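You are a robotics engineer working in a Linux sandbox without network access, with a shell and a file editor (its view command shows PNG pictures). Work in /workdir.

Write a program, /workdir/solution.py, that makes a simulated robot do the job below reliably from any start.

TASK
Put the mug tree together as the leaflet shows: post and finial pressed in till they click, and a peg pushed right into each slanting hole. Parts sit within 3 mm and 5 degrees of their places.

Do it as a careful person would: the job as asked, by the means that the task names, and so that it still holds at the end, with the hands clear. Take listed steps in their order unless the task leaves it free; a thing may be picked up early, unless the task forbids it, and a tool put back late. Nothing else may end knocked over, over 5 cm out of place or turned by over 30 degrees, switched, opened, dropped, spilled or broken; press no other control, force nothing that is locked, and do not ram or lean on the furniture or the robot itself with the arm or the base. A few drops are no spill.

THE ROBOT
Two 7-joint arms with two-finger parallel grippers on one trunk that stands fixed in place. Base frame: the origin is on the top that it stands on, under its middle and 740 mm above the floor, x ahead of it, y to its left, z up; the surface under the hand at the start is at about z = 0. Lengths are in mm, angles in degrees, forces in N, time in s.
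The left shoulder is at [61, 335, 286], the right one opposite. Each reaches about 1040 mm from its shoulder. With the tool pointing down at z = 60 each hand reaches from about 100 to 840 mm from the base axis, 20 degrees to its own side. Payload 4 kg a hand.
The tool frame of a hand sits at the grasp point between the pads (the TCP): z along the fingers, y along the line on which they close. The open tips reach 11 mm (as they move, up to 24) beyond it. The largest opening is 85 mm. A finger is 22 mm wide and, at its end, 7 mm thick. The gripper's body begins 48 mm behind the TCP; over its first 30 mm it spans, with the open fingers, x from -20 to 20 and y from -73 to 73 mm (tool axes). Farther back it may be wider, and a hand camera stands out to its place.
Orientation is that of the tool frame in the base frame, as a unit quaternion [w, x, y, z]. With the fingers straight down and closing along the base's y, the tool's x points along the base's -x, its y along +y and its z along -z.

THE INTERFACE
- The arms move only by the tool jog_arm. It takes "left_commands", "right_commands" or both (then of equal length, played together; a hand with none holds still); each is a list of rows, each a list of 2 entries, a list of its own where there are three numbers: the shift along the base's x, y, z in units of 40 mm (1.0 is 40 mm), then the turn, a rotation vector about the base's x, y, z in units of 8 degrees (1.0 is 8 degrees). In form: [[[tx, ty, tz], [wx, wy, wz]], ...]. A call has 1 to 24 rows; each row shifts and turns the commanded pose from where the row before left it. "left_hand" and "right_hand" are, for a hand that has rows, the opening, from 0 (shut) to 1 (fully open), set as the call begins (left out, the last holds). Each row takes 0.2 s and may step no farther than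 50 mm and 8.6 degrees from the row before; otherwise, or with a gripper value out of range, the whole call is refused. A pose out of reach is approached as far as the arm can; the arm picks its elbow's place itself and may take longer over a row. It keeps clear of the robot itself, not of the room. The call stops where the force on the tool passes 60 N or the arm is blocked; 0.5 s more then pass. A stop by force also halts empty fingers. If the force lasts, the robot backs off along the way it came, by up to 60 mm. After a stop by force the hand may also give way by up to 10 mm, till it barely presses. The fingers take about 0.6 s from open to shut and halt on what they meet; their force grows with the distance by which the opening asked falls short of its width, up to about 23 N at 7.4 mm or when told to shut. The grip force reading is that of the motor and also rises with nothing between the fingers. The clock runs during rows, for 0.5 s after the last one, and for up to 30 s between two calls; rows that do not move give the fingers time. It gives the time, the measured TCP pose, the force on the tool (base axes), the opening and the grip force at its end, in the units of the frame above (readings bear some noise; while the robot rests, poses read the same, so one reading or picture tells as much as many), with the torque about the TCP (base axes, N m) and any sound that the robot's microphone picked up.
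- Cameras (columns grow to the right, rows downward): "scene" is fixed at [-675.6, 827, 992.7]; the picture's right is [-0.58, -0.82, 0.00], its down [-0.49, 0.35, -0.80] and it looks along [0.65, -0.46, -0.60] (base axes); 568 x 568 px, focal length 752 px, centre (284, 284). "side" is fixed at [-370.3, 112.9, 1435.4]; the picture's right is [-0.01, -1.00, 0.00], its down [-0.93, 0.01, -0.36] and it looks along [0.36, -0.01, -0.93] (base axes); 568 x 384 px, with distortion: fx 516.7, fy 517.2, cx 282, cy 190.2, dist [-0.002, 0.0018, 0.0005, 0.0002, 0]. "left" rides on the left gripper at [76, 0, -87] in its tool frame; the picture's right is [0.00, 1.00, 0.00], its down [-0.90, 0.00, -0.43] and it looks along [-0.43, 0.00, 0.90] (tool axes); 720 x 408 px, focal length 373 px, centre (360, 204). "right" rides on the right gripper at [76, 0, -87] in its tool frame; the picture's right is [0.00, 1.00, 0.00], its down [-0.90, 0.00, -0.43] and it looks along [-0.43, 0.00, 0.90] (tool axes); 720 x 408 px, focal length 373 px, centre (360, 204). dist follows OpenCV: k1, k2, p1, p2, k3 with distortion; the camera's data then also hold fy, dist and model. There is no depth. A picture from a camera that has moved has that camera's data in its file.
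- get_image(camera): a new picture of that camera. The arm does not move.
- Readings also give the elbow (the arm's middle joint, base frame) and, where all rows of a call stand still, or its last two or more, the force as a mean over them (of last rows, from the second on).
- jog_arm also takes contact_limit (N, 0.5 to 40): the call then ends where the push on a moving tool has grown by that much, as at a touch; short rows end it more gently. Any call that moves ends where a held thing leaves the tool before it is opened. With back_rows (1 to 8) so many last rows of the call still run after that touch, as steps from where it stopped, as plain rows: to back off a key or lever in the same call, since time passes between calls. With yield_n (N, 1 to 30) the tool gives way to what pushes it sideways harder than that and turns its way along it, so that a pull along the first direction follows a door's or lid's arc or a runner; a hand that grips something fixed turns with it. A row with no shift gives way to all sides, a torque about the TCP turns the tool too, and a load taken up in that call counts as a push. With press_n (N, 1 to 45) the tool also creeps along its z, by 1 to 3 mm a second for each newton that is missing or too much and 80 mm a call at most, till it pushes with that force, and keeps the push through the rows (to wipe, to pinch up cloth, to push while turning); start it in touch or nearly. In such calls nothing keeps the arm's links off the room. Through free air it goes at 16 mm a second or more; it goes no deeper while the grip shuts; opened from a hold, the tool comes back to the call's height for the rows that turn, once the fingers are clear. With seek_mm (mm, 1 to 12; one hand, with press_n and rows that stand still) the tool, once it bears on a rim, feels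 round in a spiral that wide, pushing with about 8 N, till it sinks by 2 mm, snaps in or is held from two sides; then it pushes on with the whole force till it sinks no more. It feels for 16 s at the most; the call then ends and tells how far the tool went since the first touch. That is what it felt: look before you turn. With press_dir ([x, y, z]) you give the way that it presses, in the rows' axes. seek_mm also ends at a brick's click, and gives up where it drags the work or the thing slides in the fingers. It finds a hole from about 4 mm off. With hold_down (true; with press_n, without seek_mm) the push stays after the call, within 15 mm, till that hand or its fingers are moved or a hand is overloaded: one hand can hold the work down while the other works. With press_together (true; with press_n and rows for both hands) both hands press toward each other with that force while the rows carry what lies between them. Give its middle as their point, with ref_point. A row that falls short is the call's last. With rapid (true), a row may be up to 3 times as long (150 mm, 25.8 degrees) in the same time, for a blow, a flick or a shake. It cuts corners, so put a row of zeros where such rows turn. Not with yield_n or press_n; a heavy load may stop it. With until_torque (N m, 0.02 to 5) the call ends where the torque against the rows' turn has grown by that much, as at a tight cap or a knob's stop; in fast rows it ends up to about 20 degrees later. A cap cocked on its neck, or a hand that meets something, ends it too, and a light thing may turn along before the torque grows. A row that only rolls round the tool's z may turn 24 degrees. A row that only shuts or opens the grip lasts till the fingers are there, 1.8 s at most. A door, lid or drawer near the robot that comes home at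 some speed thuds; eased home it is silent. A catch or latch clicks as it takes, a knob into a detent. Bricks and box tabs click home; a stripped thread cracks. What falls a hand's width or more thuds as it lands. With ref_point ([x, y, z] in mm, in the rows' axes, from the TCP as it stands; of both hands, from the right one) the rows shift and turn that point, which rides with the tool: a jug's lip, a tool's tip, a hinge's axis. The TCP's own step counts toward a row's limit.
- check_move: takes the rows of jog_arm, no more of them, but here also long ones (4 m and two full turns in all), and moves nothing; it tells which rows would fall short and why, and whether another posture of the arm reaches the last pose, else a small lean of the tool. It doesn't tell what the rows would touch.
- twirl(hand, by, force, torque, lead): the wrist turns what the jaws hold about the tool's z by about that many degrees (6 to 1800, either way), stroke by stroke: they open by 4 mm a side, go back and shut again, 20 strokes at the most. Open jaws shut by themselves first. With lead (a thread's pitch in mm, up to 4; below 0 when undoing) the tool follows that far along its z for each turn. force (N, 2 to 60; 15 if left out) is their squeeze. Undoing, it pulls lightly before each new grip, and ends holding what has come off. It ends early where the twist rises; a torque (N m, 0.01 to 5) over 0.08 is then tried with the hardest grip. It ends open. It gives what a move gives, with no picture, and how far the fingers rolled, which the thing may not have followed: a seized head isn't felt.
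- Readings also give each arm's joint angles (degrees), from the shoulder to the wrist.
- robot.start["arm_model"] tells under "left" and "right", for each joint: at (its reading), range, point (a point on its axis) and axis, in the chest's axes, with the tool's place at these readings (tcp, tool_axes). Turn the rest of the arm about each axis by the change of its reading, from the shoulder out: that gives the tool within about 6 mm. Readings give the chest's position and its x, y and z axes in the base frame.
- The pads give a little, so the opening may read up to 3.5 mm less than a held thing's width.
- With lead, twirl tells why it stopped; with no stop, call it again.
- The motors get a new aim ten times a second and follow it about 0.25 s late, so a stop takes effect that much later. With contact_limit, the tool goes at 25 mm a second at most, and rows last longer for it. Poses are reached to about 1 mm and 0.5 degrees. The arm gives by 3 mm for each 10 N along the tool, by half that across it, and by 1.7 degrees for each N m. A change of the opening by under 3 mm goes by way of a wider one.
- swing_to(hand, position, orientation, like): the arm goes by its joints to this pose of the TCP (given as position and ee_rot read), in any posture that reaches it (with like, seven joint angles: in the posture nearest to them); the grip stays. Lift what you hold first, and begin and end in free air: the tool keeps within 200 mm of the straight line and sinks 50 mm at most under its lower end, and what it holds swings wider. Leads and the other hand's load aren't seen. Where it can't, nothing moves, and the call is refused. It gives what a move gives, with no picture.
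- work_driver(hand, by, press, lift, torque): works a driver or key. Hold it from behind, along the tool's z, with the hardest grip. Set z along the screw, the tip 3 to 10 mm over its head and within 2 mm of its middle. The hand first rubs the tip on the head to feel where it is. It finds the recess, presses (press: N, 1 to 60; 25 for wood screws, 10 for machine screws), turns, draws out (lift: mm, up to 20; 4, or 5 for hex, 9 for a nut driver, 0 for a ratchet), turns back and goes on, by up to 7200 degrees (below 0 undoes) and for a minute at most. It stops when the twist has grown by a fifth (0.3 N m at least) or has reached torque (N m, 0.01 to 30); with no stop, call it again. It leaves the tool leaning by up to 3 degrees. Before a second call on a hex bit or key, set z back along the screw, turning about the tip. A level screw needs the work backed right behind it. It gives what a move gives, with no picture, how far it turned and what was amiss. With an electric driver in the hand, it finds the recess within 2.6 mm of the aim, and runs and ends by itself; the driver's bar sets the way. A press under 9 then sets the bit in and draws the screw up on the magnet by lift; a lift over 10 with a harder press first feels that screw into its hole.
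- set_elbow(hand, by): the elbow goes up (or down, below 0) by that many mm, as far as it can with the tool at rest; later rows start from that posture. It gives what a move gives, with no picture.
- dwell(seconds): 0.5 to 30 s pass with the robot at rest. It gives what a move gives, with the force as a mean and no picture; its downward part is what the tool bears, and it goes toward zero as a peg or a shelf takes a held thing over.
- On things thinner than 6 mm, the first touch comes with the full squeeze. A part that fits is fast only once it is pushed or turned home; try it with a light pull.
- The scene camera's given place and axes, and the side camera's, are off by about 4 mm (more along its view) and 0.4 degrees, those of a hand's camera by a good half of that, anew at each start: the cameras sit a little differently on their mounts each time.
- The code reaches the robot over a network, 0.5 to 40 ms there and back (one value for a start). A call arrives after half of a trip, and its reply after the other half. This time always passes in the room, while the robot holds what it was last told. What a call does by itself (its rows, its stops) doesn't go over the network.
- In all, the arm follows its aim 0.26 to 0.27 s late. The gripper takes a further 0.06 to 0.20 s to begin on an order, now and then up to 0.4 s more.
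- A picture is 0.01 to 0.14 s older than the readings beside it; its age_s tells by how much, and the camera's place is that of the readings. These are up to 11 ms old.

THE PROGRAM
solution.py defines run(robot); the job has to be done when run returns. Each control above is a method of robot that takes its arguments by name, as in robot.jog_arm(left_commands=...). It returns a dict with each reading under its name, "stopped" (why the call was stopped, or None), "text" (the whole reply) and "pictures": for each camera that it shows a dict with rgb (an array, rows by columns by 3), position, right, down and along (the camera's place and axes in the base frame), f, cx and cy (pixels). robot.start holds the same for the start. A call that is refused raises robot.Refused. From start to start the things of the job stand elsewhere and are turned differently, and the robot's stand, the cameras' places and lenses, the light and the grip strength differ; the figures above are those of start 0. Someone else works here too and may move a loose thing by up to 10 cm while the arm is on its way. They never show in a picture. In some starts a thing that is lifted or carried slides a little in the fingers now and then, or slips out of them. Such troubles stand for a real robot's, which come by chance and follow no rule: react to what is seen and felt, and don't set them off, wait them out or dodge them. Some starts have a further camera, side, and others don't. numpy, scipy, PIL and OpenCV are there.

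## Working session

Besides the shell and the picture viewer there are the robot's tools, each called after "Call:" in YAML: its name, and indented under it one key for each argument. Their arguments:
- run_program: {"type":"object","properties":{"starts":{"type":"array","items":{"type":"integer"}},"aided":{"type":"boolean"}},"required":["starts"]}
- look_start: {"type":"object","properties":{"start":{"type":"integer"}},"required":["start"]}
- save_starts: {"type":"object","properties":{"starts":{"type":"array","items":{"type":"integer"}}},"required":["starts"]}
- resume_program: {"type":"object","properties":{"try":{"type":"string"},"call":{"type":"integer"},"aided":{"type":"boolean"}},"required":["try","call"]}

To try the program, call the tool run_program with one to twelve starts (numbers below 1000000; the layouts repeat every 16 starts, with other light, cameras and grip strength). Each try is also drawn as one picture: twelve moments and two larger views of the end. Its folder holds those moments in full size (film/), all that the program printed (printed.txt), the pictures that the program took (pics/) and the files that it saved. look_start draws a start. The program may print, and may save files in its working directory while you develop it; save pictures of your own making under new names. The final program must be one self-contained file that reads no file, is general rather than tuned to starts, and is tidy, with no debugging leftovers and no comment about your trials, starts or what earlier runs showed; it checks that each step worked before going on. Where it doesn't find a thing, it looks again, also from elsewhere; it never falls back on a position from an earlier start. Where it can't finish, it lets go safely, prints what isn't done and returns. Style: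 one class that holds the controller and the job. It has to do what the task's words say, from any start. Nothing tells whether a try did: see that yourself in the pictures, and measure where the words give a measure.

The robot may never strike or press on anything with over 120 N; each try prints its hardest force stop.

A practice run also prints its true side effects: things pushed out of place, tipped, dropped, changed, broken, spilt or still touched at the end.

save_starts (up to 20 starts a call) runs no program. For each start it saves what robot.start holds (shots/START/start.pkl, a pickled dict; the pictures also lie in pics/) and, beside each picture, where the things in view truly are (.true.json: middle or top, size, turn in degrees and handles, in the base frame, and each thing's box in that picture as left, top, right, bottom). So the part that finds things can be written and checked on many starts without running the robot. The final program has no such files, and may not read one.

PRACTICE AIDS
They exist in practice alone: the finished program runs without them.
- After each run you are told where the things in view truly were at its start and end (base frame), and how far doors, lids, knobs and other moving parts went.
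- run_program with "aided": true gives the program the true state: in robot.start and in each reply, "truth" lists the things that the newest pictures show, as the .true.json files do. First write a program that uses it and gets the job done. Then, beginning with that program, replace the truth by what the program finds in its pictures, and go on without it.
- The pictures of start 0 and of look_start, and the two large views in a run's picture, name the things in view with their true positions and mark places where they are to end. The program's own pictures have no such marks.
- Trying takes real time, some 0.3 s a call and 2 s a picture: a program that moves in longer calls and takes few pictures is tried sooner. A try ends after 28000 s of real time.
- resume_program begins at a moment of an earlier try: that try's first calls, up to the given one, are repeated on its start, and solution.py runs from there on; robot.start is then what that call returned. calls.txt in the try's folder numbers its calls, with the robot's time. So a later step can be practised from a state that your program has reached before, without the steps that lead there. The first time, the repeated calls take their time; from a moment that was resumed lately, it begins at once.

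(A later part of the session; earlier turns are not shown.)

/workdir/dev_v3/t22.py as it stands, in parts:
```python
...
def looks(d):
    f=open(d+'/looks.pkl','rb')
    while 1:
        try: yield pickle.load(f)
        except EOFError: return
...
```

```bash
cd /workdir && sed -n 726,742p runs/031_start4/log.txt | cut -c1-190; grep -n "cand peg" runs/031_start4/log.txt | cut -c1-200; sed -n 856,863p runs/031_start4/log.txt | cut -c1-190; cat > dev/t34.py <<'EOF'
import sys; from t22 import looks
import numpy as np
last={}
prev=None
for L in looks(sys.argv[1]):
    T=[t for t in L['now'].get('truth',[]) if t['name'] in('maple peg','maple finial','mug tree foot') and t['centre'][2]<50 or 'board' in t['name'] and t['name'].startswith(('dowel','post'))]
    for t in T:
        k=(t['name'],)+tuple(np.round(np.array(t['centre'])/1).astype(int).tolist())
        if not any(k[0]==j[0] and np.linalg.norm(np.subtract(k[1:],j[1:]))<5 for j in last):
            print(L['n'],L['now']['time_s'],k,t['yaw'],t['tilt']); last[k]=1
EOF
cd dev; for n in 4 11 1 2 15; do echo == $n; python3 t34.py ../runs/031_start$n; done
```

```text
    585 swing r t=993.4 [319.7, -357.2, 430.3] F [0.7, 0.6, 0.0] o 84.9 q [-6, -7, 0, 90, 0, 96, 51]  
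< carry_out cpu 2.0
> carry_out upper peg 2 call 585 t=993.4
> turn_tree call 585 t=993.4
  effort [1.]
> fetch upper peg 2 call 585 t=993.4
    586 jog_a r right_hand=0.42 t=995.5 [319.9, -357.0, 430.0] F [0.0, -0.2, 0.4] o 36.2 q [-6, -7, 0, 90, 0, 96, 51]  
  best right take the upper peg 2 [2.03 2.03  inf] 2 3
    587 swing r t=1001.2 [297.5, 140.1, 415.6] F [-0.5, 0.3, -0.4] o 36.2 q [40, 27, -6, 61, -33, 92, -17]  
    588 swing r t=1003.4 [151.2, 153.5, 115.7] F [-0.4, 0.5, 0.1] o 36.2 q [55, 49, 0, 87, -43, 72, -42]  
  fit89 [590] peg [114.8 158.7   0.3] el 89.6 az 26.8 yaw -11.5 share 0.02/142 d [ 2.04 -1.85 -0.47  0.15  0.06 -0.01] err [ 70.1 117.8  37.8] 88 39.0
FAILED fetch the peg is not where it was
< carry_out cpu 2.5
  best right stand aside [0.81 0.85 0.86] 48 96
    591 swing r t=1006.5 [221.2, 207.6, 251.4] F [0.6, -0.1, 0.5] o 36.2 q [47, 37, -10, 78, -35, 70, -32]  
    592 swing r t=1009.6 [319.7, -357.6, 429.9] F [0.0, 0.1, 1.1] o 36.2 q [-2, -7, 4, 90, 0, 97, -39]  
    593 jog_a r right_hand=1.00 t=1011.0 [319.8, -357.4, 429.6] F [-0.6, -0.4, 0.4] o 85.0 q [-2, -7, 4, 90, 0, 97, -39]  
38:  cand peg [(1.19, [221.0, 139.0, -0.0], 1.0), (1.12, [112.0, 161.0, 0.0], 1.0), (1.12, [231.0, 192.0, -0.0], 1.0), (1.08, [167.0, 149.0, 0.0], 1.0), (1.06, [124.0, 214.0, 0.0], 1.0), (1.05, [178.0
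332:  cand peg [(0.99, [124.0, 214.0, -1.0], 1.0), (0.98, [178.0, 204.0, -1.0], 1.0), (0.93, [113.0, 160.0, 1.0], 1.0), (0.46, [75.0, -142.0, -2.0], 1.0)]
613:  cand peg [(1.0, [124.0, 215.0, -0.0], 1.0), (0.52, [108.0, 56.0, 7.0], 1.0), (0.45, [75.0, -144.0, 0.0], 1.0)]
797:  cand peg [(1.13, [12.0, 72.0, 6.0], 0.0), (1.02, [12.0, 72.0, 7.0], 0.0), (0.98, [77.0, 13.0, 12.0], -0.1), (0.82, [77.0, 12.0, 11.0], -0.1), (0.6, [72.0, 18.0, 6.0], 1.0), (0.41, [74.0, -148.0,
919:  cand peg [(1.22, [12.0, 72.0, 7.0], 0.0), (1.12, [12.0, 72.0, 8.0], 0.0), (1.08, [78.0, 12.0, 11.0], -0.1), (0.95, [78.0, 12.0, 12.0], -0.1), (0.62, [73.0, 16.0, 3.0], 1.0)]
983:  cand peg [(1.06, [12.0, 72.0, 7.0], 0.0), (0.99, [12.0, 72.0, 8.0], 0.0), (0.88, [78.0, 12.0, 10.0], -0.0), (0.84, [78.0, 12.0, 11.0], -0.0), (0.38, [74.0, -139.0, -3.0], 1.0)]
1048:  cand peg [(1.14, [12.0, 72.0, 7.0], 0.0), (1.03, [12.0, 72.0, 8.0], 0.0), (0.95, [78.0, 13.0, 10.0], -0.0), (0.69, [84.0, 5.0, 10.0], -0.0), (0.43, [74.0, -143.0, 2.0], 1.0)]
< carry_out cpu 2.4
> carry_out upper peg 2 call 690 t=1221.4
> turn_tree call 690 t=1221.4
  effort [1.07]
> fetch upper peg 2 call 690 t=1221.4
    691 jog_a l left_hand=0.29 t=1224.1 [319.6, 362.6, 430.0] F [-0.5, 0.4, 0.7] o 25.4 q [-4, -7, 3, 90, 0, 97, 142]  
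  best left take the upper peg 2 [inf inf inf] 0 36
FAILED fetch the left arm finds no way to take the upper peg 2
== 4
6 11.9 ('mug tree foot', 189, 7, 11) 172.0 0
6 11.9 ('maple peg', 124, 214, 45) -101.0 0
6 11.9 ('maple peg', 113, 161, 45) -101.0 0
6 11.9 ('maple peg', 178, 203, 45) -101.0 0
6 11.9 ('maple peg', 167, 150, 45) -101.0 0
6 11.9 ('maple peg', 232, 192, 45) -101.0 0
6 11.9 ('maple peg', 221, 139, 45) -101.0 0
6 11.9 ('maple finial', 68, -145, 32) -113.0 0
14 29.1 ('dowel board', 172, 176, 9) -101.0 0
18 39.6 ('post board', 109, -163, 9) -113.0 0
218 365.0 ('mug tree foot', 183, 4, 11) 170.0 0
236 382.4 ('mug tree foot', 172, -2, 11) 171.0 0
459 758.5 ('mug tree foot', 177, -2, 17) 170.0 5
466 774.5 ('mug tree foot', 178, 2, 11) 170.0 0
508 888.1 ('maple peg', 45, 41, 7) 39.0 88
== 11
6 12.8 ('mug tree foot', 144, 45, 11) 95.0 0
6 12.8 ('maple peg', 42, 227, 45) -83.0 0
6 12.8 ('maple peg', 48, 174, 45) -83.0 0
6 12.8 ('maple peg', 96, 234, 45) -83.0 0
6 12.8 ('maple peg', 103, 180, 45) -83.0 0
6 12.8 ('maple peg', 151, 240, 45) -83.0 0
6 12.8 ('maple peg', 157, 186, 45) -83.0 0
6 12.8 ('maple finial', 59, -107, 32) -87.0 0
14 30.2 ('post board', 104, -104, 9) -87.0 0
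14 30.2 ('dowel board', 99, 207, 9) -83.0 0
249 440.6 ('mug tree foot', 137, 34, 11) 109.0 0
258 460.3 ('maple peg', 318, 436, 7) -175.0 88
397 715.1 ('mug tree foot', 149, 42, 11) 109.0 0
447 840.7 ('maple peg', 86, 185, 25) -74.0 88
== 1
6 13.7 ('mug tree foot', 238, 18, 11) 88.0 0
6 13.7 ('maple peg', -2, 160, 45) -80.0 0
6 13.7 ('maple peg', 7, 107, 45) -80.0 0
6 13.7 ('maple peg', 52, 170, 45) -80.0 0
6 13.7 ('maple peg', 61, 117, 45) -80.0 0
6 13.7 ('maple peg', 106, 179, 45) -80.0 0
6 13.7 ('maple peg', 115, 126, 45) -80.0 0
6 13.7 ('maple finial', 17, -127, 32) -86.0 0
15 35.4 ('dowel board', 57, 143, 9) -80.0 0
15 35.4 ('post board', 62, -124, 9) -86.0 0
== 2
6 12.0 ('mug tree foot', 172, 40, 11) -71.0 0
6 12.0 ('maple peg', 158, 284, 45) -98.0 0
6 12.0 ('maple peg', 150, 230, 45) -98.0 0
6 12.0 ('maple peg', 212, 276, 45) -98.0 0
6 12.0 ('maple peg', 205, 223, 45) -98.0 0
6 12.0 ('maple peg', 267, 268, 45) -98.0 0
6 12.0 ('maple peg', 259, 215, 45) -98.0 0
6 12.0 ('maple finial', 33, -187, 32) -64.0 0
14 28.7 ('dowel board', 208, 249, 9) -98.0 0
18 41.0 ('post board', 73, -168, 9) -64.0 0
438 775.4 ('mug tree foot', 176, 37, 11) -102.0 0
== 15
6 10.7 ('mug tree foot', 205, -441, 11) -22.0 0
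6 10.7 ('maple peg', 148, -241, 45) -78.0 0
6 10.7 ('maple peg', 159, -293, 45) -78.0 0
6 10.7 ('maple peg', 201, -229, 45) -78.0 0
6 10.7 ('maple peg', 213, -282, 45) -78.0 0
6 10.7 ('maple peg', 255, -218, 45) -78.0 0
6 10.7 ('maple peg', 267, -270, 45) -78.0 0
6 10.7 ('maple finial', 114, -778, 24) -180.0 0
14 32.1 ('dowel board', 207, -255, 9) -78.0 0
27 49.5 ('post board', 128, -630, 9) -90.0 0
190 387.8 ('mug tree foot', 239, -442, 11) -8.0 0
383 689.0 ('mug tree foot', 241, -444, 16) -7.0 5
390 702.9 ('mug tree foot', 324, -737, 11) -107.0 0
405 739.5 ('post board', 125, -649, 9) -102.0 0
```

```bash
cd /workdir && sed -n 292,312p runs/031_start11/log.txt | cut -c1-170; echo ...; sed -n 620,632p runs/031_start11/log.txt | cut -c1-170;  echo ...; sed -n 778,788p runs/031_start11/log.txt | cut -c1-170; echo ...; sed -n 988,1002p runs/031_start11/log.txt | cut -c1-170; echo ...; sed -n 1148,1163p runs/031_start11/log.txt | cut -c1-170; grep -n "cand peg" runs/031_start11/log.txt | cut -c1-250
```

```text
    246 jog_a l t=438.4 [217.7, 93.1, 197.9] F [0.0, 0.3, -0.1] o 14.4 q [43, 22, -4, 107, -9, 74, 82]  ['head pan, tilt: [6.2, 62.1]']
    247 jog_a l t=439.1 [216.3, 93.9, 196.8] F [-0.6, 0.1, 0.3] o 14.4 q [43, 22, -4, 108, -9, 74, 82]  ['head pan, tilt: [6.2, 62.1]']
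> slide left middle peg 1 call 247 t=439.1
    248 jog_a l t=440.6 [202.3, 84.5, 184.6] F [1.8, 1.4, 3.2] o 14.4 q [44, 22, -5, 109, -10, 71, 81]  ['head pan, tilt: [6.2, 62.1]']
  fit35 [249, 250] peg [149.6  42.2 148.8] el 28.6 az 38.4 yaw -92.7 share 0.79/144 d [-1.16 -0.3  -0.91  0.49  1.2  -0.51] err [ 0.2  0.5 -0.9] 60 152.0
  fit35 [249, 250] tree [136.1  33.8   0. ] el 86.7 az 44.8 yaw -24.9 share 0.09/385 d [ -5.44 -13.55   0.05  -3.07   1.14  -0.  ] err [ 4.2  4.9 -0.2] 0 154.0
FAILED slide the tree is not where it was
> draw_out left middle peg 1 call 250 t=440.6
    251 jog_a l t=445.5 [233.0, 104.3, 210.6] F [-0.3, 0.0, -0.4] o 14.4 q [40, 21, -3, 106, -8, 77, 85]  ['head pan, tilt: [6.2, 62.1]']
< carry_out cpu 4.2
  best right stand aside [0.8  0.8  0.84] 48 96
    252 swing r t=449.3 [320.1, -316.0, 430.6] F [-0.4, 0.1, 0.1] o 85.0 q [1, -7, -1, 90, 0, 97, -2]  ['head pan, tilt: [6.2, 62.1]']
  best left stand aside [0.77 0.77 0.82] 48 96
    253 swing l t=452.7 [319.6, 403.8, 430.0] F [0.0, 0.2, 0.4] o 0.7 q [-14, -6, 1, 89, 0, 96, 106]  ['head pan, tilt: [6.2, 62.1]', 'heard: thud']
> survey call 253 t=452.7
  best right look over the table [-0.95 -0.95 -0.91] 132 250
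    254 swing r t=453.8 [320.1, -315.8, 430.2] F [0.1, 0.3, 0.1] o 85.0 q [1, -7, -1, 90, 0, 97, -2] dq [-23.87  -8.13  -0.69  -1.3    7.48   6.18 -68.38] ['head pan, til
FAILED survey stopped (left hand): the held thing left the tool; the commanded pose is now the measured one
< survey cpu 0.4
    255 jog_a l left_hand=1.00 t=455.1 [319.9, 403.6, 429.6] F [-0.1, 0.0, 0.4] o 84.6 q [-14, -6, 1, 89, 0, 96, 106]  ['head pan, tilt: [6.2, 62.1]']
> survey call 255 t=455.1
...
    510 swing r t=952.6 [319.9, -318.6, 429.8] F [-0.3, 1.0, -0.5] o 36.5 q [6, -7, 3, 91, 0, 96, -138]  ['head pan, tilt: [6.2, 62.1]']
    511 jog_a r right_hand=1.00 t=953.8 [320.2, -318.6, 429.7] F [-0.4, 1.3, 0.7] o 85.1 q [6, -7, 3, 90, 0, 97, -138]  ['head pan, tilt: [6.2, 62.1]']
< carry_out cpu 18.0
> carry_out middle peg 2 call 511 t=953.8
> turn_tree call 511 t=953.8
  effort [1.4]
> fetch middle peg 2 call 511 t=953.8
    512 jog_a r right_hand=0.42 t=957.0 [320.2, -318.6, 429.7] F [-0.6, 0.6, 0.1] o 35.7 q [6, -7, 3, 90, 0, 97, -138]  ['head pan, tilt: [6.2, 62.1]']
  best right take the middle peg 2 [2.24 2.97  inf] 2 39
    513 swing r t=960.1 [303.0, 94.0, 329.1] F [0.8, -0.5, -0.2] o 35.7 q [44, 23, -4, 77, -21, 80, -94]  ['head pan, tilt: [6.2, 62.1]']
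    514 swing r t=963.3 [84.9, 173.1, 114.9] F [0.0, -0.2, 0.5] o 35.7 q [63, 52, -2, 81, -40, 75, -44]  ['head pan, tilt: [6.2, 62.1]']
  fit70 [516] peg [ 50.1 176.1  -0.2] el 89.7 az 171.1 yaw 0.0 share 0.07/141 d [ 3.35  3.5   0.04  0.14 -0.12  0.01] err [-36.2  -8.8  19.3] 88 -74.0
FAILED fetch the peg is not where it was
...
< carry_out cpu 15.2
> carry_out middle peg 2 call 639 t=1240.5
> turn_tree call 639 t=1240.5
  effort [1.35]
> fetch middle peg 2 call 639 t=1240.5
    640 jog_a l left_hand=0.26 t=1251.8 [320.0, 401.2, 429.7] F [-0.5, -0.3, -0.4] o 21.8 q [-19, -6, -3, 89, 0, 96, 16]  ['head pan, tilt: [6.2, 62.1]']
  best left take the middle peg 2 [7.26 8.45 8.52] 32 108
    641 swing l t=1257.3 [-60.1, 255.2, 226.2] F [-0.1, 0.5, 0.6] o 21.8 q [32, -26, -91, 123, -12, 81, 84]  ['head pan, tilt: [6.2, 62.1]']
    642 swing l t=1261.4 [-69.0, 531.5, 66.3] F [-0.2, 0.1, 0.5] o 21.8 q [30, -48, -142, 137, -60, 69, 152]  ['head pan, tilt: [6.2, 62.1]']
  fit86 [644] peg [-35.1 626.4  21.9] el -5.5 az -96.4 yaw -176.9 share 0.04/134 d [-7.5  -4.61 -0.22  0.07  0.01 -1.14] err [-82.1 355.4 -27.4] 0 -83.0
FAILED fetch the peg is not where it was
...
> carry_out upper peg 1 call 810 t=1622.3
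> turn_tree call 810 t=1622.3
  effort [1.49]
> fetch upper peg 1 call 810 t=1622.3
    811 jog_a r right_hand=0.26 t=1632.0 [320.2, -317.5, 429.9] F [-1.5, 0.4, -0.2] o 22.7 q [3, -7, 0, 90, 0, 97, -2]  ['head pan, tilt: [6.2, 62.1]']
  best right take the upper peg 1 [6.36 7.82 8.02] 24 72
    812 swing r t=1636.7 [386.7, 69.2, 224.1] F [-0.5, -0.4, -0.8] o 22.7 q [45, 32, 1, 79, -11, 70, 73]  ['head pan, tilt: [6.2, 62.1]']
    813 swing r t=1639.9 [116.4, 194.5, 95.9] F [-0.1, 0.0, 0.0] o 22.7 q [75, 46, -4, 80, -9, 61, 124]  ['head pan, tilt: [6.2, 62.1]']
  fit109 [815] peg [ 43.1 171.4  22.4] el 2.6 az 17.4 yaw -162.1 share 0.99/142 d [ 0.55 -0.06 -0.12  0.01 -0.07  0.94] err [-0.5  0.8 -0.6] 88 -73.0
    816 jog_a r right_hand=0.26 t=1641.8 [116.8, 194.3, 95.9] F [-0.5, -0.6, -0.2] o 22.7 q [75, 46, -4, 80, -9, 61, 124]  ['head pan, tilt: [6.2, 62.1]']
    817 jog_a r t=1642.6 [117.5, 195.0, 96.8] F [-0.2, 0.4, 0.7] o 22.7 q [75, 46, -4, 80, -9, 61, 124]  ['head pan, tilt: [6.2, 62.1]']
    818 jog_a r contact_limit=8.00 t=1645.8 [105.8, 192.2, 43.8] F [-0.8, -0.8, 0.4] o 22.7 q [77, 50, -3, 83, -10, 54, 125]  ['head pan, tilt: [6.2, 62.1]', "stopped in 
    819 jog_a r right_hand=0.26 t=1646.6 [105.4, 191.7, 43.9] F [1.5, 1.4, 3.1] o 22.7 q [77, 50, -3, 83, -10, 54, 125]  ['head pan, tilt: [6.2, 62.1]']
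    820 jog_a r t=1648.1 [118.0, 194.9, 99.0] F [-0.1, 0.3, -0.2] o 22.7 q [75, 46, -4, 79, -9, 62, 124]  ['head pan, tilt: [6.2, 62.1]']
FAILED fetch stopped in row 6 (right hand): the force on the tool changed by as much as was asked; the commanded pose now lies on the row's line, as far along as the tool
...
    945 swing r t=1924.6 [320.2, -317.4, 430.3] F [-0.3, 0.3, 0.3] o 85.0 q [2, -7, 0, 90, 0, 97, 43]  ['head pan, tilt: [6.2, 62.1]']
< carry_out cpu 2.6
> carry_out upper peg 2 call 945 t=1924.6
> turn_tree call 945 t=1924.6
  effort [0.92]
> fetch upper peg 2 call 945 t=1924.6
    946 jog_a l left_hand=0.26 t=1928.7 [319.9, 403.3, 430.0] F [-0.2, -0.9, -0.6] o 21.9 q [-14, -6, 2, 89, 0, 96, 61]  ['head pan, tilt: [6.2, 62.1]']
  best left take the upper peg 2 [6.8  8.32 9.12] 10 36
    947 swing l t=1933.5 [314.9, 469.7, 78.3] F [0.1, 0.2, -0.2] o 21.9 q [-42, 26, -3, 128, -17, 34, 139]  ['head pan, tilt: [6.2, 62.1]']
  fit124 [949] peg [320.6 391.5   4.4] el 2.5 az 94.4 yaw -86.9 share 1.00/135 d [-0.44 -0.87 -0.13  0.09  0.01 -0.18] err [-0.9 -0.1 -0.6] 88 -175.0
    950 jog_a l left_hand=0.26 t=1935.4 [314.9, 469.7, 78.2] F [0.3, 0.0, 0.4] o 21.9 q [-42, 26, -3, 128, -17, 34, 139]  ['head pan, tilt: [6.2, 62.1]']
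    951 jog_a l t=1936.1 [314.1, 468.6, 78.1] F [0.0, 0.3, -0.7] o 21.9 q [-42, 26, -2, 128, -16, 35, 139]  ['head pan, tilt: [6.2, 62.1]']
    952 jog_a l contact_limit=8.00 t=1939.2 [315.7, 456.8, 25.9] F [-0.5, -1.9, 1.1] o 21.9 q [-43, 35, -6, 131, -19, 22, 141]  ['head pan, tilt: [6.2, 62.1]', "stopped i
    953 jog_a l left_hand=0.26 t=1939.9 [315.8, 457.1, 25.9] F [-0.3, -0.3, -0.4] o 21.9 q [-43, 35, -6, 131, -19, 22, 141]  ['head pan, tilt: [6.2, 62.1]']
    954 jog_a l t=1941.4 [313.2, 469.6, 79.8] F [0.3, 0.2, -0.3] o 21.9 q [-43, 26, -4, 128, -15, 34, 139]  ['head pan, tilt: [6.2, 62.1]']
FAILED fetch stopped in row 6 (left hand): the force on the tool changed by as much as was asked; the commanded pose now lies on the row's line, as far along as the tool 
38:  cand peg [(1.2, [156.0, 187.0, 0.0], 1.0), (1.15, [150.0, 241.0, -0.0], 1.0), (1.1, [101.0, 180.0, 0.0], 1.0), (1.08, [47.0, 174.0, 1.0], 1.0), (1.03, [95.0, 234.0, 0.0], 1.0), (0.84, [42.0, 227.0, 1.0], 1.0), (0.45, [64.0, -104.0, 2.0], 1.0)]
357:  cand peg [(1.39, [321.0, 392.0, 5.0], 0.0), (1.3, [321.0, 392.0, 5.0], 0.0), (1.09, [313.0, 481.0, 7.0], 0.0), (0.99, [95.0, 233.0, -1.0], 1.0), (0.97, [312.0, 480.0, 7.0], 0.0), (0.91, [-30.0, 596.0, 22.0], 0.0), (0.89, [47.0, 173.0, -0.0], 1.
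525:  cand peg [(1.42, [321.0, 392.0, 6.0], 0.0), (1.3, [321.0, 392.0, 7.0], -0.0), (1.1, [314.0, 480.0, 6.0], 0.0), (1.03, [40.0, 226.0, 1.0], 1.0), (1.0, [-27.0, 618.0, 24.0], -0.1), (0.95, [314.0, 480.0, 6.0], 0.0), (0.83, [-36.0, 519.0, 14.0], 0.
685:  cand peg [(1.37, [320.0, 392.0, 5.0], 0.0), (1.23, [320.0, 391.0, 4.0], 0.0), (1.05, [313.0, 480.0, 6.0], 0.1), (1.04, [313.0, 480.0, 6.0], 0.1), (1.02, [42.0, 172.0, 24.0], 0.0), (0.98, [-28.0, 631.0, 22.0], -0.1), (0.95, [126.0, 199.0, 29.0],
844:  cand peg [(1.38, [322.0, 391.0, 5.0], 0.0), (1.2, [42.0, 172.0, 23.0], 0.0), (1.07, [321.0, 394.0, 7.0], 0.0), (1.06, [42.0, 172.0, 22.0], 0.0), (1.05, [127.0, 198.0, 29.0], -0.1), (1.04, [315.0, 482.0, 6.0], 0.0), (0.87, [316.0, 485.0, 2.0], 0
1060:  cand peg [(1.39, [321.0, 392.0, 5.0], 0.0), (1.28, [321.0, 391.0, 6.0], 0.0), (1.07, [43.0, 171.0, 23.0], 0.0), (1.05, [315.0, 482.0, 10.0], -0.1), (0.93, [127.0, 198.0, 28.0], -0.1), (0.93, [314.0, 482.0, 8.0], 0.1), (0.48, [66.0, -105.0, -5.
1226:  cand peg [(1.38, [321.0, 391.0, 4.0], 0.0), (1.3, [321.0, 391.0, 4.0], 0.0), (1.05, [313.0, 480.0, 8.0], -0.0), (0.94, [314.0, 480.0, 8.0], 0.1), (0.39, [43.0, 26.0, 1.0], 1.0), (0.38, [65.0, -103.0, 2.0], 1.0)]
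1302:  cand peg [(1.38, [321.0, 392.0, 4.0], 0.0), (1.26, [321.0, 391.0, 4.0], 0.0), (0.99, [312.0, 479.0, 8.0], 0.0), (0.99, [314.0, 482.0, 11.0], -0.1), (0.99, [-32.0, 527.0, 17.0], 0.2), (0.79, [-21.0, 595.0, 28.0], -0.1), (0.43, [65.0, -103.0, 3.
1375:  cand peg [(1.35, [321.0, 393.0, 5.0], 0.0), (1.26, [321.0, 391.0, 4.0], 0.0), (1.05, [-28.0, 572.0, 21.0], -0.0), (1.0, [313.0, 480.0, 7.0], 0.0), (0.99, [315.0, 485.0, 6.0], -0.0), (0.95, [-23.0, 650.0, 25.0], -0.1), (0.44, [66.0, -106.0, -1.
1447:  cand peg [(1.39, [320.0, 392.0, 8.0], -0.0), (1.12, [320.0, 393.0, 8.0], 0.0), (1.06, [315.0, 481.0, 7.0], 0.0), (0.97, [313.0, 478.0, 10.0], -0.0), (0.41, [10.0, 41.0, 0.0], 1.0), (0.37, [66.0, -106.0, 7.0], 1.0)]
```

```bash
cd /workdir && cat mk.sh && wc -l dev/*.py && cat dev/head.py dev/core.py
```

```text
#!/bin/bash
cd /workdir
P="dev/head.py dev/shapes.py dev/core.py dev/see.py dev/find.py dev/job.py"
if [ "$1" = final ]; then cat $P dev/tail.py | grep -v '# DEV' > solution.py; else cat $P dev/dbg.py $(for f in "$@"; do echo dev/$f.py; done) > solution.py; fi
python3 -m py_compile solution.py
    81 dev/base.py
    20 dev/bed.py
     1 dev/ck.py
   324 dev/core.py
   282 dev/core_old.py
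    15 dev/data.py
    99 dev/dbg.py
    19 dev/e1.py
    21 dev/e10.py
    33 dev/e2.py
    22 dev/e20.py
    37 dev/e3.py
    20 dev/e4.py
    23 dev/e5.py
    19 dev/e6.py
    13 dev/e7.py
    25 dev/e8.py
    16 dev/e9.py
     6 dev/edit.py
     9 dev/ex.py
    17 dev/feas.py
   230 dev/find.py
   119 dev/head.py
    19 dev/io_.py
   385 dev/job.py
    19 dev/mont.py
    55 dev/off.py
    16 dev/res.py
    17 dev/rp.py
   141 dev/see.py
   111 dev/see_old.py
    63 dev/see_sift.py
    98 dev/shapes.py
    67 dev/shapes_old.py
    11 dev/stop1.py
    11 dev/sum.py
    33 dev/t20.py
    28 dev/t21.py
    18 dev/t22.py
     7 dev/t23.py
    17 dev/t24.py
    15 dev/t25.py
    12 dev/t26.py
     9 dev/t27.py
    22 dev/t30.py
     7 dev/t31.py
     7 dev/t32.py
    14 dev/t33.py
    10 dev/t34.py
     4 dev/tail.py
     2 dev/truth0.py
    18 dev/tw.py
  2687 total
import itertools
from collections import Counter
from functools import partial

import cv2
import numpy as np
from scipy import ndimage
from scipy.sparse.csgraph import shortest_path
from scipy.spatial.distance import cdist
from scipy.spatial.transform import Rotation

HANDS = ('left', 'right')
X, Y, Z = np.eye(3)
BACK, LIFT, WAIT, FAR, NEAR = 55.0, 70.0, 100.0, 30.0, 5.0
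CELL = 5.0
CELLS = np.stack(np.meshgrid(np.arange(-100, 750, CELL), np.arange(-1150, 1150, CELL), 0, indexing='ij'), 3)[:, :, 0]
CAMERA_AT = np.array([76.0, 0.0, -87.0])
CAMERA_AXES = Rotation.from_matrix([[0, -0.9028, -0.43], [1, 0, 0], [0, -0.43, 0.9028]]).as_matrix()


def unit(v):
    v = np.asarray(v, float)
    return v / np.maximum(np.linalg.norm(v, axis=-1, keepdims=True), 1e-12)


def turn(axis, degrees):
    return Rotation.from_rotvec(unit(axis) * np.radians(degrees)).as_matrix()


def bearing(azimuth, elevation=0.0):
    a, e = np.radians(azimuth), np.radians(elevation)
    return np.array([np.cos(a) * np.cos(e), np.sin(a) * np.cos(e), np.sin(e)])


def pose(at, z=Z, x=None):
    """A 4 x 4 pose at a point, with its z as given and its x as near to x as can be."""
    z = unit(z)
    x = np.asarray(x if x is not None else X if abs(z[0]) < 0.9 else Y, float)
    x = unit(x - z * (x @ z))
    return rigid(np.column_stack([x, np.cross(z, x), z]), at)


def rigid(rotation=np.eye(3), at=(0, 0, 0)):
    out = np.eye(4)
    out[:3, :3], out[:3, 3] = rotation, at
    return out


def shifted(frame, by):
    return rigid(at=by) @ frame


def carry(frames, points):
    """Points (or balls: x, y, z, radius) of a frame, in the frame that it is given in."""
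    points = np.asarray(points, float)
    moved = points[..., :3] @ np.swapaxes(frames[..., :3, :3], -1, -2)
    moved = moved + (frames[..., None, :3, 3] if frames.ndim > 2 else frames[:3, 3])
    if points.shape[-1] == 3:
        return moved
    return np.concatenate([moved, np.broadcast_to(points[..., 3:], moved.shape[:-1] + (1,))], -1)


def gap(a, b):
    """The shift (mm) and the rotation vector (degrees) that lead from pose a to pose b."""
    return b[:3, 3] - a[:3, 3], Rotation.from_matrix(b[:3, :3] @ a[:3, :3].T).as_rotvec(degrees=True)


def rod(a, b, radius):
    count = int(np.linalg.norm(np.subtract(b, a)) / (0.8 * radius)) + 2
    return np.column_stack([np.linspace(a, b, count), np.full(count, radius)])


def block(frame, low, high):
    """A box as the planes (outward normal, offset) that bound it."""
    normals = np.vstack([frame[:3, :3].T, -frame[:3, :3].T])
    return np.column_stack([normals, normals @ frame[:3, 3] + np.concatenate([high, np.negative(low)])])


def tip_reach(opening):
    return 24.0 - 13.0 * (opening / 85.0) ** 2


def hand_balls(opening):
    """Balls that cover the gripper, its cameras and the wrist, in the tool's frame."""
    half, tip = opening / 2, tip_reach(opening)
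    finger = [(x, half + y, tip - back, r) for x in (-7, 0, 7)
              for y, back, r in ((3.5, 4, 4), (3.8, 12, 4.5), (4.5, 21, 5), (6, 31, 6.5))]
    finger += [(0, half + 9, tip - 48, 16), (0, half / 2 + 31, tip / 2 - 56, 18),
               (0, 46 + half / 4, -80, 19), (0, 20, -70, 22), (-42, 10, -98, 25), (58, 22, -152, 27)]
    finger = np.array(finger, float)
    body = [(81, 0, -98, 24), (50, 0, -112, 14)] + [(0, 0, z, 43) for z in range(-120, -260, -33)]
    return np.vstack([finger, finger * (1, -1, 1, 1), body])


def nudge(by):
    """Small changes of pose, each a shift (mm) and a rotation vector (degrees)."""
    out = np.tile(np.eye(4), by.shape[:-1] + (1, 1))
    out[..., :3, :3], out[..., :3, 3] = Rotation.from_rotvec(by[..., 3:], degrees=True).as_matrix(), by[..., :3]
    return out


def spun(frame, angles):
    """A pose turned about its own z by each of the angles."""
    return frame @ nudge(np.outer(angles, np.eye(6)[5]))


def backed(tools):
    return tools @ rigid(at=-BACK * Z)


def grasp(height, lean, back=0.0):
    """The tool's pose in the frame of a part, which it takes from above at a height, leaning toward the part's x."""
    return rigid(turn(X, 180) @ turn(Y, -lean), height * Z) @ rigid(at=-back * Z)


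def viewpoint(eye, target, up):
    """The tool pose whose camera sees the target from the eye, in the upper middle of its picture."""
    camera = pose(eye, target - eye, np.cross(target - eye, up)) @ rigid(turn(X, -8))
    return camera @ np.linalg.inv(rigid(CAMERA_AXES, CAMERA_AT))


class Failed(Exception):
    """A step that could not be done."""


class MugTree:
    def __init__(self, robot):
        self.robot, self.now = robot, robot.start
        self.random = np.random.default_rng(1)
        self.arms = {hand: self.read_arm(hand) for hand in HANDS}
        self.mount = {hand: np.eye(4) for hand in HANDS}
        self.balls = {'mast': np.vstack([rod((0, 0, 110), (-260, 0, 1000), 28), [(0, 0, 20, 56), (0, 0, 60, 48)]])}
        self.solids = {'table': np.array([[0, 0, 1.0, 0]]), 'plate': block(np.eye(4), (-115, -27, 88), (77, 27, 111))}
        self.heard, self.table_tint, self.relief, self.leaflets = '', {}, None, None
        self.bare, self.paper = np.zeros((2, *CELLS.shape[:2]), bool)
        self.tree, self.done, self.loose, self.held = None, set(), {}, {}
        self.bounds = np.zeros(3)
        self.mount_doubt = np.diag(np.tile([1.5, 1.5, 3.5, 0.2, 0.2, 0.2], 2) ** 2)

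    # ---------------------------------------------------------------- kinematics

    def read_arm(self, hand):
        """The arm's model, restated for all joints at zero."""
        model = self.robot.start['arm_model'][hand]
        chest = rigid(np.transpose(self.now['chest axes']), self.now['chest position'])
        tool = rigid(Rotation.from_matrix(np.transpose(model['tool_axes'])).as_matrix(), model['tcp'])
        arm = dict(points=carry(chest, model['point']), axes=unit(model['axis']) @ chest[:3, :3].T, tool=chest @ tool)
        tool, points, axes = self.forward(arm, -np.array([model['at']]))
        return dict(points=points[0], axes=axes[0], tool=tool[0], limits=np.array(model['range']))

    @staticmethod
    def forward(arm, joints):
        """Tool poses, joint points and joint axes for rows of joint angles."""
        link, points, axes = np.tile(np.eye(4), (len(joints), 1, 1)), [], []
        for point, axis, angle in zip(arm['points'], arm['axes'], np.radians(joints).T):
            points.append(link[:, :3, :3] @ point + link[:, :3, 3])
            axes.append(link[:, :3, :3] @ axis)
            link[:, :3, :3] = link[:, :3, :3] @ Rotation.from_rotvec(angle[:, None] * axis).as_matrix()
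            link[:, :3, 3] = points[-1] - link[:, :3, :3] @ point
        return link @ arm['tool'], np.stack(points, 1), np.stack(axes, 1)

    def converge(self, hand, joints, goals, steps=5):
        """The nearest joint angles that reach the goals, and which of them do."""
        joints = np.array(joints, float)
        for _ in range(steps):
            tool, points, axes = self.forward(self.arms[hand], joints)
            twist = Rotation.from_matrix(goals[..., :3, :3] @ tool[:, :3, :3].transpose(0, 2, 1)).as_rotvec()
            error = np.hstack([(goals[..., :3, 3] - tool[:, :3, 3]) / 300, twist])
            jac = np.concatenate([np.cross(axes, tool[:, None, :3, 3] - points) / 300, axes], 2)
            gain = np.linalg.solve(jac.transpose(0, 2, 1) @ jac + 1e-3 * np.eye(6), error[..., None])
            joints += np.degrees(jac @ gain)[..., 0]
        return joints, np.linalg.norm(error, axis=1) < 0.004

    def slack(self, hand, joints):
        """Degrees to spare before the arm would begin to swing its elbow or fall short."""
        limits = self.arms[hand]['limits']
        low, high = limits[:, 0] + (14, 12, 14, 16, 14, 10, 14), limits[:, 1] - (14, 12, 14, 3, 14, 10, 14)
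        return np.minimum(joints - low, high - joints).min(-1)

    def postures(self, hand, goals):
        """Joint angles for tool poses, over the elbow's swivel and the shoulder's and wrist's two ways."""
        arm = self.arms[hand]
        heights = arm['points'][:, 2]
        upper, fore, length = heights[3] - heights[1], heights[5] - heights[3], arm['tool'][2, 3] - heights[5]
        signs = np.sign(arm['axes'].sum(1))
        span = goals[:, :3, 3] - length * goals[:, :3, 2] - np.append(arm['points'][0, :2], heights[1])
        reach = np.linalg.norm(span, axis=1)
        swivels = np.radians([-75, -50, -25, 0, 25, 50, 75])
        index = np.flatnonzero((reach > 245) & (reach < upper + fore - 4))
        if not len(index):
            return index, np.zeros((0, 7))
        index, swivel = np.repeat(index, len(swivels)), np.tile(swivels, len(index))[:, None]
        along, reach = unit(span[index]), reach[index, None]
        side = unit(np.cross(along, Z))
        lift = np.arccos((upper ** 2 + reach ** 2 - fore ** 2) / (2 * upper * reach))
        first = np.cos(lift) * along + np.sin(lift) * (np.cos(swivel) * np.cross(side, along) + np.sin(swivel) * side)
        second = unit(span[index] - upper * first)
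        hinge = signs[3] * unit(np.cross(first, second))
        shoulder, elbow = (np.stack([np.cross(hinge, link), hinge, link], 2) for link in (first, second))
        wrist = elbow.transpose(0, 2, 1) @ goals[index, :3, :3] @ arm['tool'][:3, :3].T

        def euler(m, way):
            return np.column_stack([np.arctan2(way * m[:, 1, 2], way * m[:, 0, 2]),
                                    way * np.arccos(np.clip(m[:, 2, 2], -1, 1)),
                                    np.arctan2(way * m[:, 2, 1], -way * m[:, 2, 0])])

        bend = signs[3] * np.arccos((first * second).sum(1))
        joints = np.degrees(np.vstack([np.column_stack([euler(shoulder, a), bend, euler(wrist, b)])
                                       for a in (1, -1) for b in (1, -1)])) * signs
        keep = self.slack(hand, joints) > -3
        index, joints = np.tile(index, 4)[keep], joints[keep]
        if len(index):
            joints, keep = self.converge(hand, joints, goals[index], 4)
            keep &= self.slack(hand, joints) > 0
            index, joints = index[keep], joints[keep]
        return index, joints

    # ---------------------------------------------------------------- clearance

    def tool(self, hand):
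        w, x, y, z = self.now[hand + '_ee_rot']
        return rigid(Rotation.from_quat([x, y, z, w]).as_matrix(), self.now[hand + '_position'])

    def joints(self, hand):
        return np.array(self.now[hand + '_joint angles'], float)

    def opening(self, hand):
        return self.now[hand + '_opening']

    def link_balls(self, hand, joints):
        """Tool poses, and balls that cover the arm from above its shoulder to its wrist."""
        tool, points, _ = self.forward(self.arms[hand], joints)
        radii = [56, 52, 50, 50, 50, 52, 56, 66, 52, 46, 46, 46, 48, 58]
        centres = np.concatenate([np.linspace(points[:, 1], points[:, 3], 9, axis=1)[:, 1:],
                                  np.linspace(points[:, 3], points[:, 5], 7, axis=1)[:, 1:]], 1)
        return tool, np.concatenate([centres, np.tile(radii, (len(joints), 1))[..., None]], 2)

    def stand_balls(self, hand):
        x, y, top = self.arms[hand]['points'][0, :2].tolist() + [self.arms[hand]['points'][1, 2]]
        return np.vstack([rod((x, y, 0), (x, y, 170), 50), [(x - 20, y, 40, 48), (x, y, 220, 58), (x, y, top, 70)]])

    def riders(self, hand):
        """Balls that cover the hand and what it carries, in the tool's frame."""
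        part = self.held.get(hand)
        load = [carry(np.linalg.inv(part['grasp']), part['shape']['balls'])] if part else []
        return np.vstack([hand_balls(self.opening(hand)), *load])

    def arm_balls(self, hand, empty=False):
        links = self.link_balls(hand, self.joints(hand)[None])[1][0]
        return np.vstack([links, carry(self.tool(hand), hand_balls(self.opening(hand)) if empty else self.riders(hand))])

    @staticmethod
    def other(hand):
        return HANDS[hand == 'left']

    def room(self, balls, fixed, skip=()):
        """The least distance of each row of balls from the fixed balls and the known things."""
        fixed = np.vstack([fixed] + [b for name, b in self.balls.items() if name not in skip])
        flat = balls.reshape(-1, 4)
        near = np.concatenate([(cdist(part[:, :3], fixed[:, :3]) - fixed[:, 3]).min(1)
                               for part in np.array_split(flat, len(flat) // 4000 + 1)])
        for name, planes in self.solids.items():
            if name not in skip:
                near = np.minimum(near, (flat[:, :3] @ planes[:, :3].T - planes[:, 3]).max(1))
        if self.relief is not None:
            above = np.maximum(flat[:, 2] - LEAFLET_HEIGHT - 2 * CELL, 0)
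            cells = (flat[:, :3] - above[:, None] * Z - CELLS[0, 0]) / CELL
            near = np.minimum(near, np.hypot(ndimage.map_coordinates(self.relief, cells.T, order=1, mode='nearest'), above))
        return (near - flat[:, 3]).reshape(balls.shape[:-1]).min(-1)

    def hand_room(self, hand, tools, own, skip=(), partner=None):
        """Room round balls that ride on the tool; partner stands for the other arm, if not as it is now."""
        partner = self.arm_balls(self.other(hand)) if partner is None else partner
        return self.room(carry(tools, own), np.vstack([partner] + [self.stand_balls(h) for h in HANDS]), skip)

    def link_room(self, hand, joints, own, partner=None):
        """Room round the arm's links, and between the upper arm and what rides on the tool."""
        other = self.other(hand)
        partner = self.arm_balls(other) if partner is None else partner
        tool, links = self.link_balls(hand, joints)
        rider = carry(tool, own[own[:, 3] > 8])
        apart = np.linalg.norm(rider[:, :, None, :3] - links[:, None, :6, :3], axis=3)
        apart = (apart - rider[:, :, None, 3] - links[:, None, :6, 3]).min((1, 2))
        return np.minimum(apart, self.room(links, np.vstack([partner, self.stand_balls(other)])))

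    def best_postures(self, hand, tracks, own, partner=None):
        """For tracks (rows of tool poses that follow each other by jogs): the best first posture and its cost."""
        costs, best = np.full(len(tracks), np.inf), np.zeros((len(tracks), 7))
        index, first = self.postures(hand, tracks[:, 0])
        joints, cost = first, np.zeros(len(index))
        for k in range(tracks.shape[1]):
            if not len(index):
                return best, costs
            joints, reached = self.converge(hand, joints, tracks[index, k], 5 if k else 1)
            slack, room = self.slack(hand, joints), self.link_room(hand, joints, own, partner)
            cost = np.maximum(cost, 4 / (np.maximum(slack, 0) + 3) + 15 / np.clip(room, 1, 80))
            keep = reached & (slack > 0) & (room > 12)
            index, first, joints, cost = index[keep], first[keep], joints[keep], cost[keep]
        if len(index):
            elbow = self.forward(self.arms[hand], first)[1][:, 3, 2]
            cost += (710 - elbow) / 500 + np.abs(first - self.joints(hand)).sum(1) / 1000
            order = np.argsort(-cost)
            costs[index[order]], best[index[order]] = cost[order], first[order]
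        return best, costs

    # ---------------------------------------------------------------- motion

    def call(self, control, **arguments):
        try:
            self.now = getattr(self.robot, control)(**arguments)
        except self.robot.Refused as refusal:
            raise Failed(f'{control} was refused: {refusal}') from None
        self.heard += ''.join(line for line in self.now['text'].splitlines() if line.startswith('heard'))
        return self.now

    def route(self, hand, goal):
        """Postures that lead to the goal by straight lines in joint space, well clear of everything."""
        own = self.riders(hand)

        def measure(joints):
            tools, links = self.link_balls(hand, joints)
            balls = np.concatenate([carry(tools, own), links[:, 3:]], 1)
            room = np.minimum(self.hand_room(hand, tools, own), self.link_room(hand, joints, own))
            return room, (balls[..., 2] - balls[..., 3]).min(1)

        def free(joints):
            room, height = measure(joints)
            away = cdist(joints, ends, 'chebyshev')
            need = np.minimum(margin, (end_room - 2 + 0.4 * away).min(1))
            return (room > need) & (height > np.minimum(floor, (end_height - 15 + away).min(1)))

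        ends = np.array([self.joints(hand), goal])
        end_room, end_height = measure(ends)
        floor = 280 if self.relief is None else 185
        for count, spread, margin in ((0, 0, 25), (120, 20, 25), (250, 35, 18), (500, 55, 12)):
            nodes = ends[0] + self.random.uniform(-0.1, 1.1, (count, 1)).clip(0, 1) * (ends[1] - ends[0])
            nodes = nodes + self.random.normal(0, spread, (count, 7)) * self.random.uniform(0.3, 1, (count, 1))
            nodes = np.vstack([ends, nodes[self.slack(hand, nodes) > -2]])
            nodes = nodes[free(nodes) | (np.arange(len(nodes)) < 2)]
            weights = nodes * (1, 1.5, 1, 1.5, 0.7, 1, 0.4)
            graph, clear = cdist(weights, weights) ** 1.2 + 120, set()
            for _ in range(250):
                length, before = shortest_path(graph, directed=False, indices=1, return_predecessors=True)
                if np.isinf(length[0]):
                    break
                path = [0]
                while path[-1] != 1:
                    path.append(before[path[-1]])
                for a, b in zip(path, path[1:]):
                    if (a, b) not in clear:
                        steps = int(np.abs(nodes[a] - nodes[b]).max() / 2) + 3
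                        if not free(np.linspace(nodes[a], nodes[b], steps)).all():
                            graph[a, b] = graph[b, a] = np.inf
                            break
                        clear.add((a, b))
                else:
                    return nodes[path]
        return None

    def swing(self, hand, path):
        """Swing along a path of postures, in shorter swings where the arm refuses; tells whether it arrived."""
        here, ahead = path[0], list(path[1:])
        while ahead:
            span = np.abs(ahead[0] - here).max()
            if span < 100:
                tool = self.forward(self.arms[hand], ahead[0][None])[0][0]
                x, y, z, w = Rotation.from_matrix(tool[:3, :3]).as_quat().tolist()
                try:
                    self.call('swing_to', hand=hand, position=tool[:3, 3].tolist(), orientation=[w, x, y, z],
                              like=ahead[0].tolist())
                except Failed:
                    if span < 20:
                        return False
                else:
                    if self.now['stopped']:
                        raise Failed(self.now['stopped'])
                    here = ahead.pop(0)
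                    continue
            ahead.insert(0, here + (ahead[0] - here) / max(2, span // 100 + 1))
        return True

    def rows(self, hand, shift, spin=(0, 0, 0), step=30.0, **options):
        """Shift (mm) and turn (degrees) the commanded pose in even rows; tells why it stopped, if it did."""
        count = int(max(np.linalg.norm(shift) / step, np.linalg.norm(spin) / min(8, max(step / 3, 1)))) + 1
        row = [(np.asarray(shift) / count / 40).tolist(), (np.asarray(spin) / count / 8).tolist()]
        for done in range(0, count, 24):
            if self.call('jog_arm', **{hand + '_commands': [row] * min(24, count - done)}, **options)['stopped']:
                break
        return self.now['stopped']

    def move(self, *arguments, **options):
        if self.rows(*arguments, **options):
            raise Failed(self.now['stopped'])

    def jog(self, hand, goal, within=3.0, step=30.0, **options):
        """Go straight to a pose, and correct until the measured pose is that near to it."""
        for _ in range(4):
            self.move(hand, *gap(self.tool(hand), goal), step, **options)
            shift, spin = gap(self.tool(hand), goal)
            if np.linalg.norm(shift) < within and np.linalg.norm(spin) < max(0.5, within / 2):
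                break
        if np.linalg.norm(shift) > within + 2:
            raise Failed(f'the {hand} hand falls short')

    def grip(self, hand, opening):
        self.rows(hand, (0, 0, 0), **{hand + '_hand': min(1.0, opening / 85)})
        return self.opening(hand)

    def release(self, hand, opening):
        """Open the fingers and draw them back."""
        self.grip(hand, opening)
        self.held.pop(hand, None)
        self.rows(hand, -BACK * self.tool(hand)[:3, 2], step=12)

    def rate(self, hand, tracks, own, margin, skip=(), partner=None, give=0.0):
        """The best first posture for each track, and a cost that is steep below a margin and infinite beyond its give."""
        joints, costs, room = np.zeros((len(tracks), 7)), np.full(len(tracks), np.inf), np.full(len(tracks), np.inf)
        for k in np.argsort(tracks[..., 2, 3].mean(0)):
            if np.any(clear := room > margin - give):
                room[clear] = np.minimum(room[clear], self.hand_room(hand, tracks[clear, k], own, skip, partner))
        if np.any(clear := room > margin - give):
            joints[clear], costs[clear] = self.best_postures(hand, tracks[clear], own, partner)
        return joints, costs + 5 / np.clip(room - margin + 2, 2, 40) + np.maximum(margin - room, 0)

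    def swing_to_best(self, hand, joints, costs, purpose):
        """Swing to the cheapest of some postures that there is a way to; gives its number."""
        for k in np.argsort(costs)[:4]:
            if np.isfinite(costs[k]) and (path := self.route(hand, joints[k])) is not None and self.swing(hand, path):
                return k
        raise Failed(f'the {hand} arm finds no way to {purpose}')

    def go_to_any(self, hand, tools, penalties, purpose):
        joints, costs = self.rate(hand, np.array(tools)[:, None], self.riders(hand), 20)
        self.swing_to_best(hand, joints, costs + penalties, purpose)

    def park(self, hand):
        """Bring a hand up and out to its own side of the work."""
        middle, side = 0 if self.tree is None else self.tree[1, 3], 1 if hand == 'left' else -1
        spots = list(itertools.product((240, 320), (220, 290, 360), (430, 500), range(0, 360, 45)))
        tools = [pose((x, middle + side * out, z), -Z, bearing(angle)) for x, out, z, angle in spots]
        if np.abs(np.array(tools) - self.tool(hand)).max((1, 2)).min() < 2 and self.tool(hand)[2, 2] < -0.99:
            return
        self.go_to_any(hand, tools, [(360 - out) / 200 for _, out, _, _ in spots], 'stand aside')
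```

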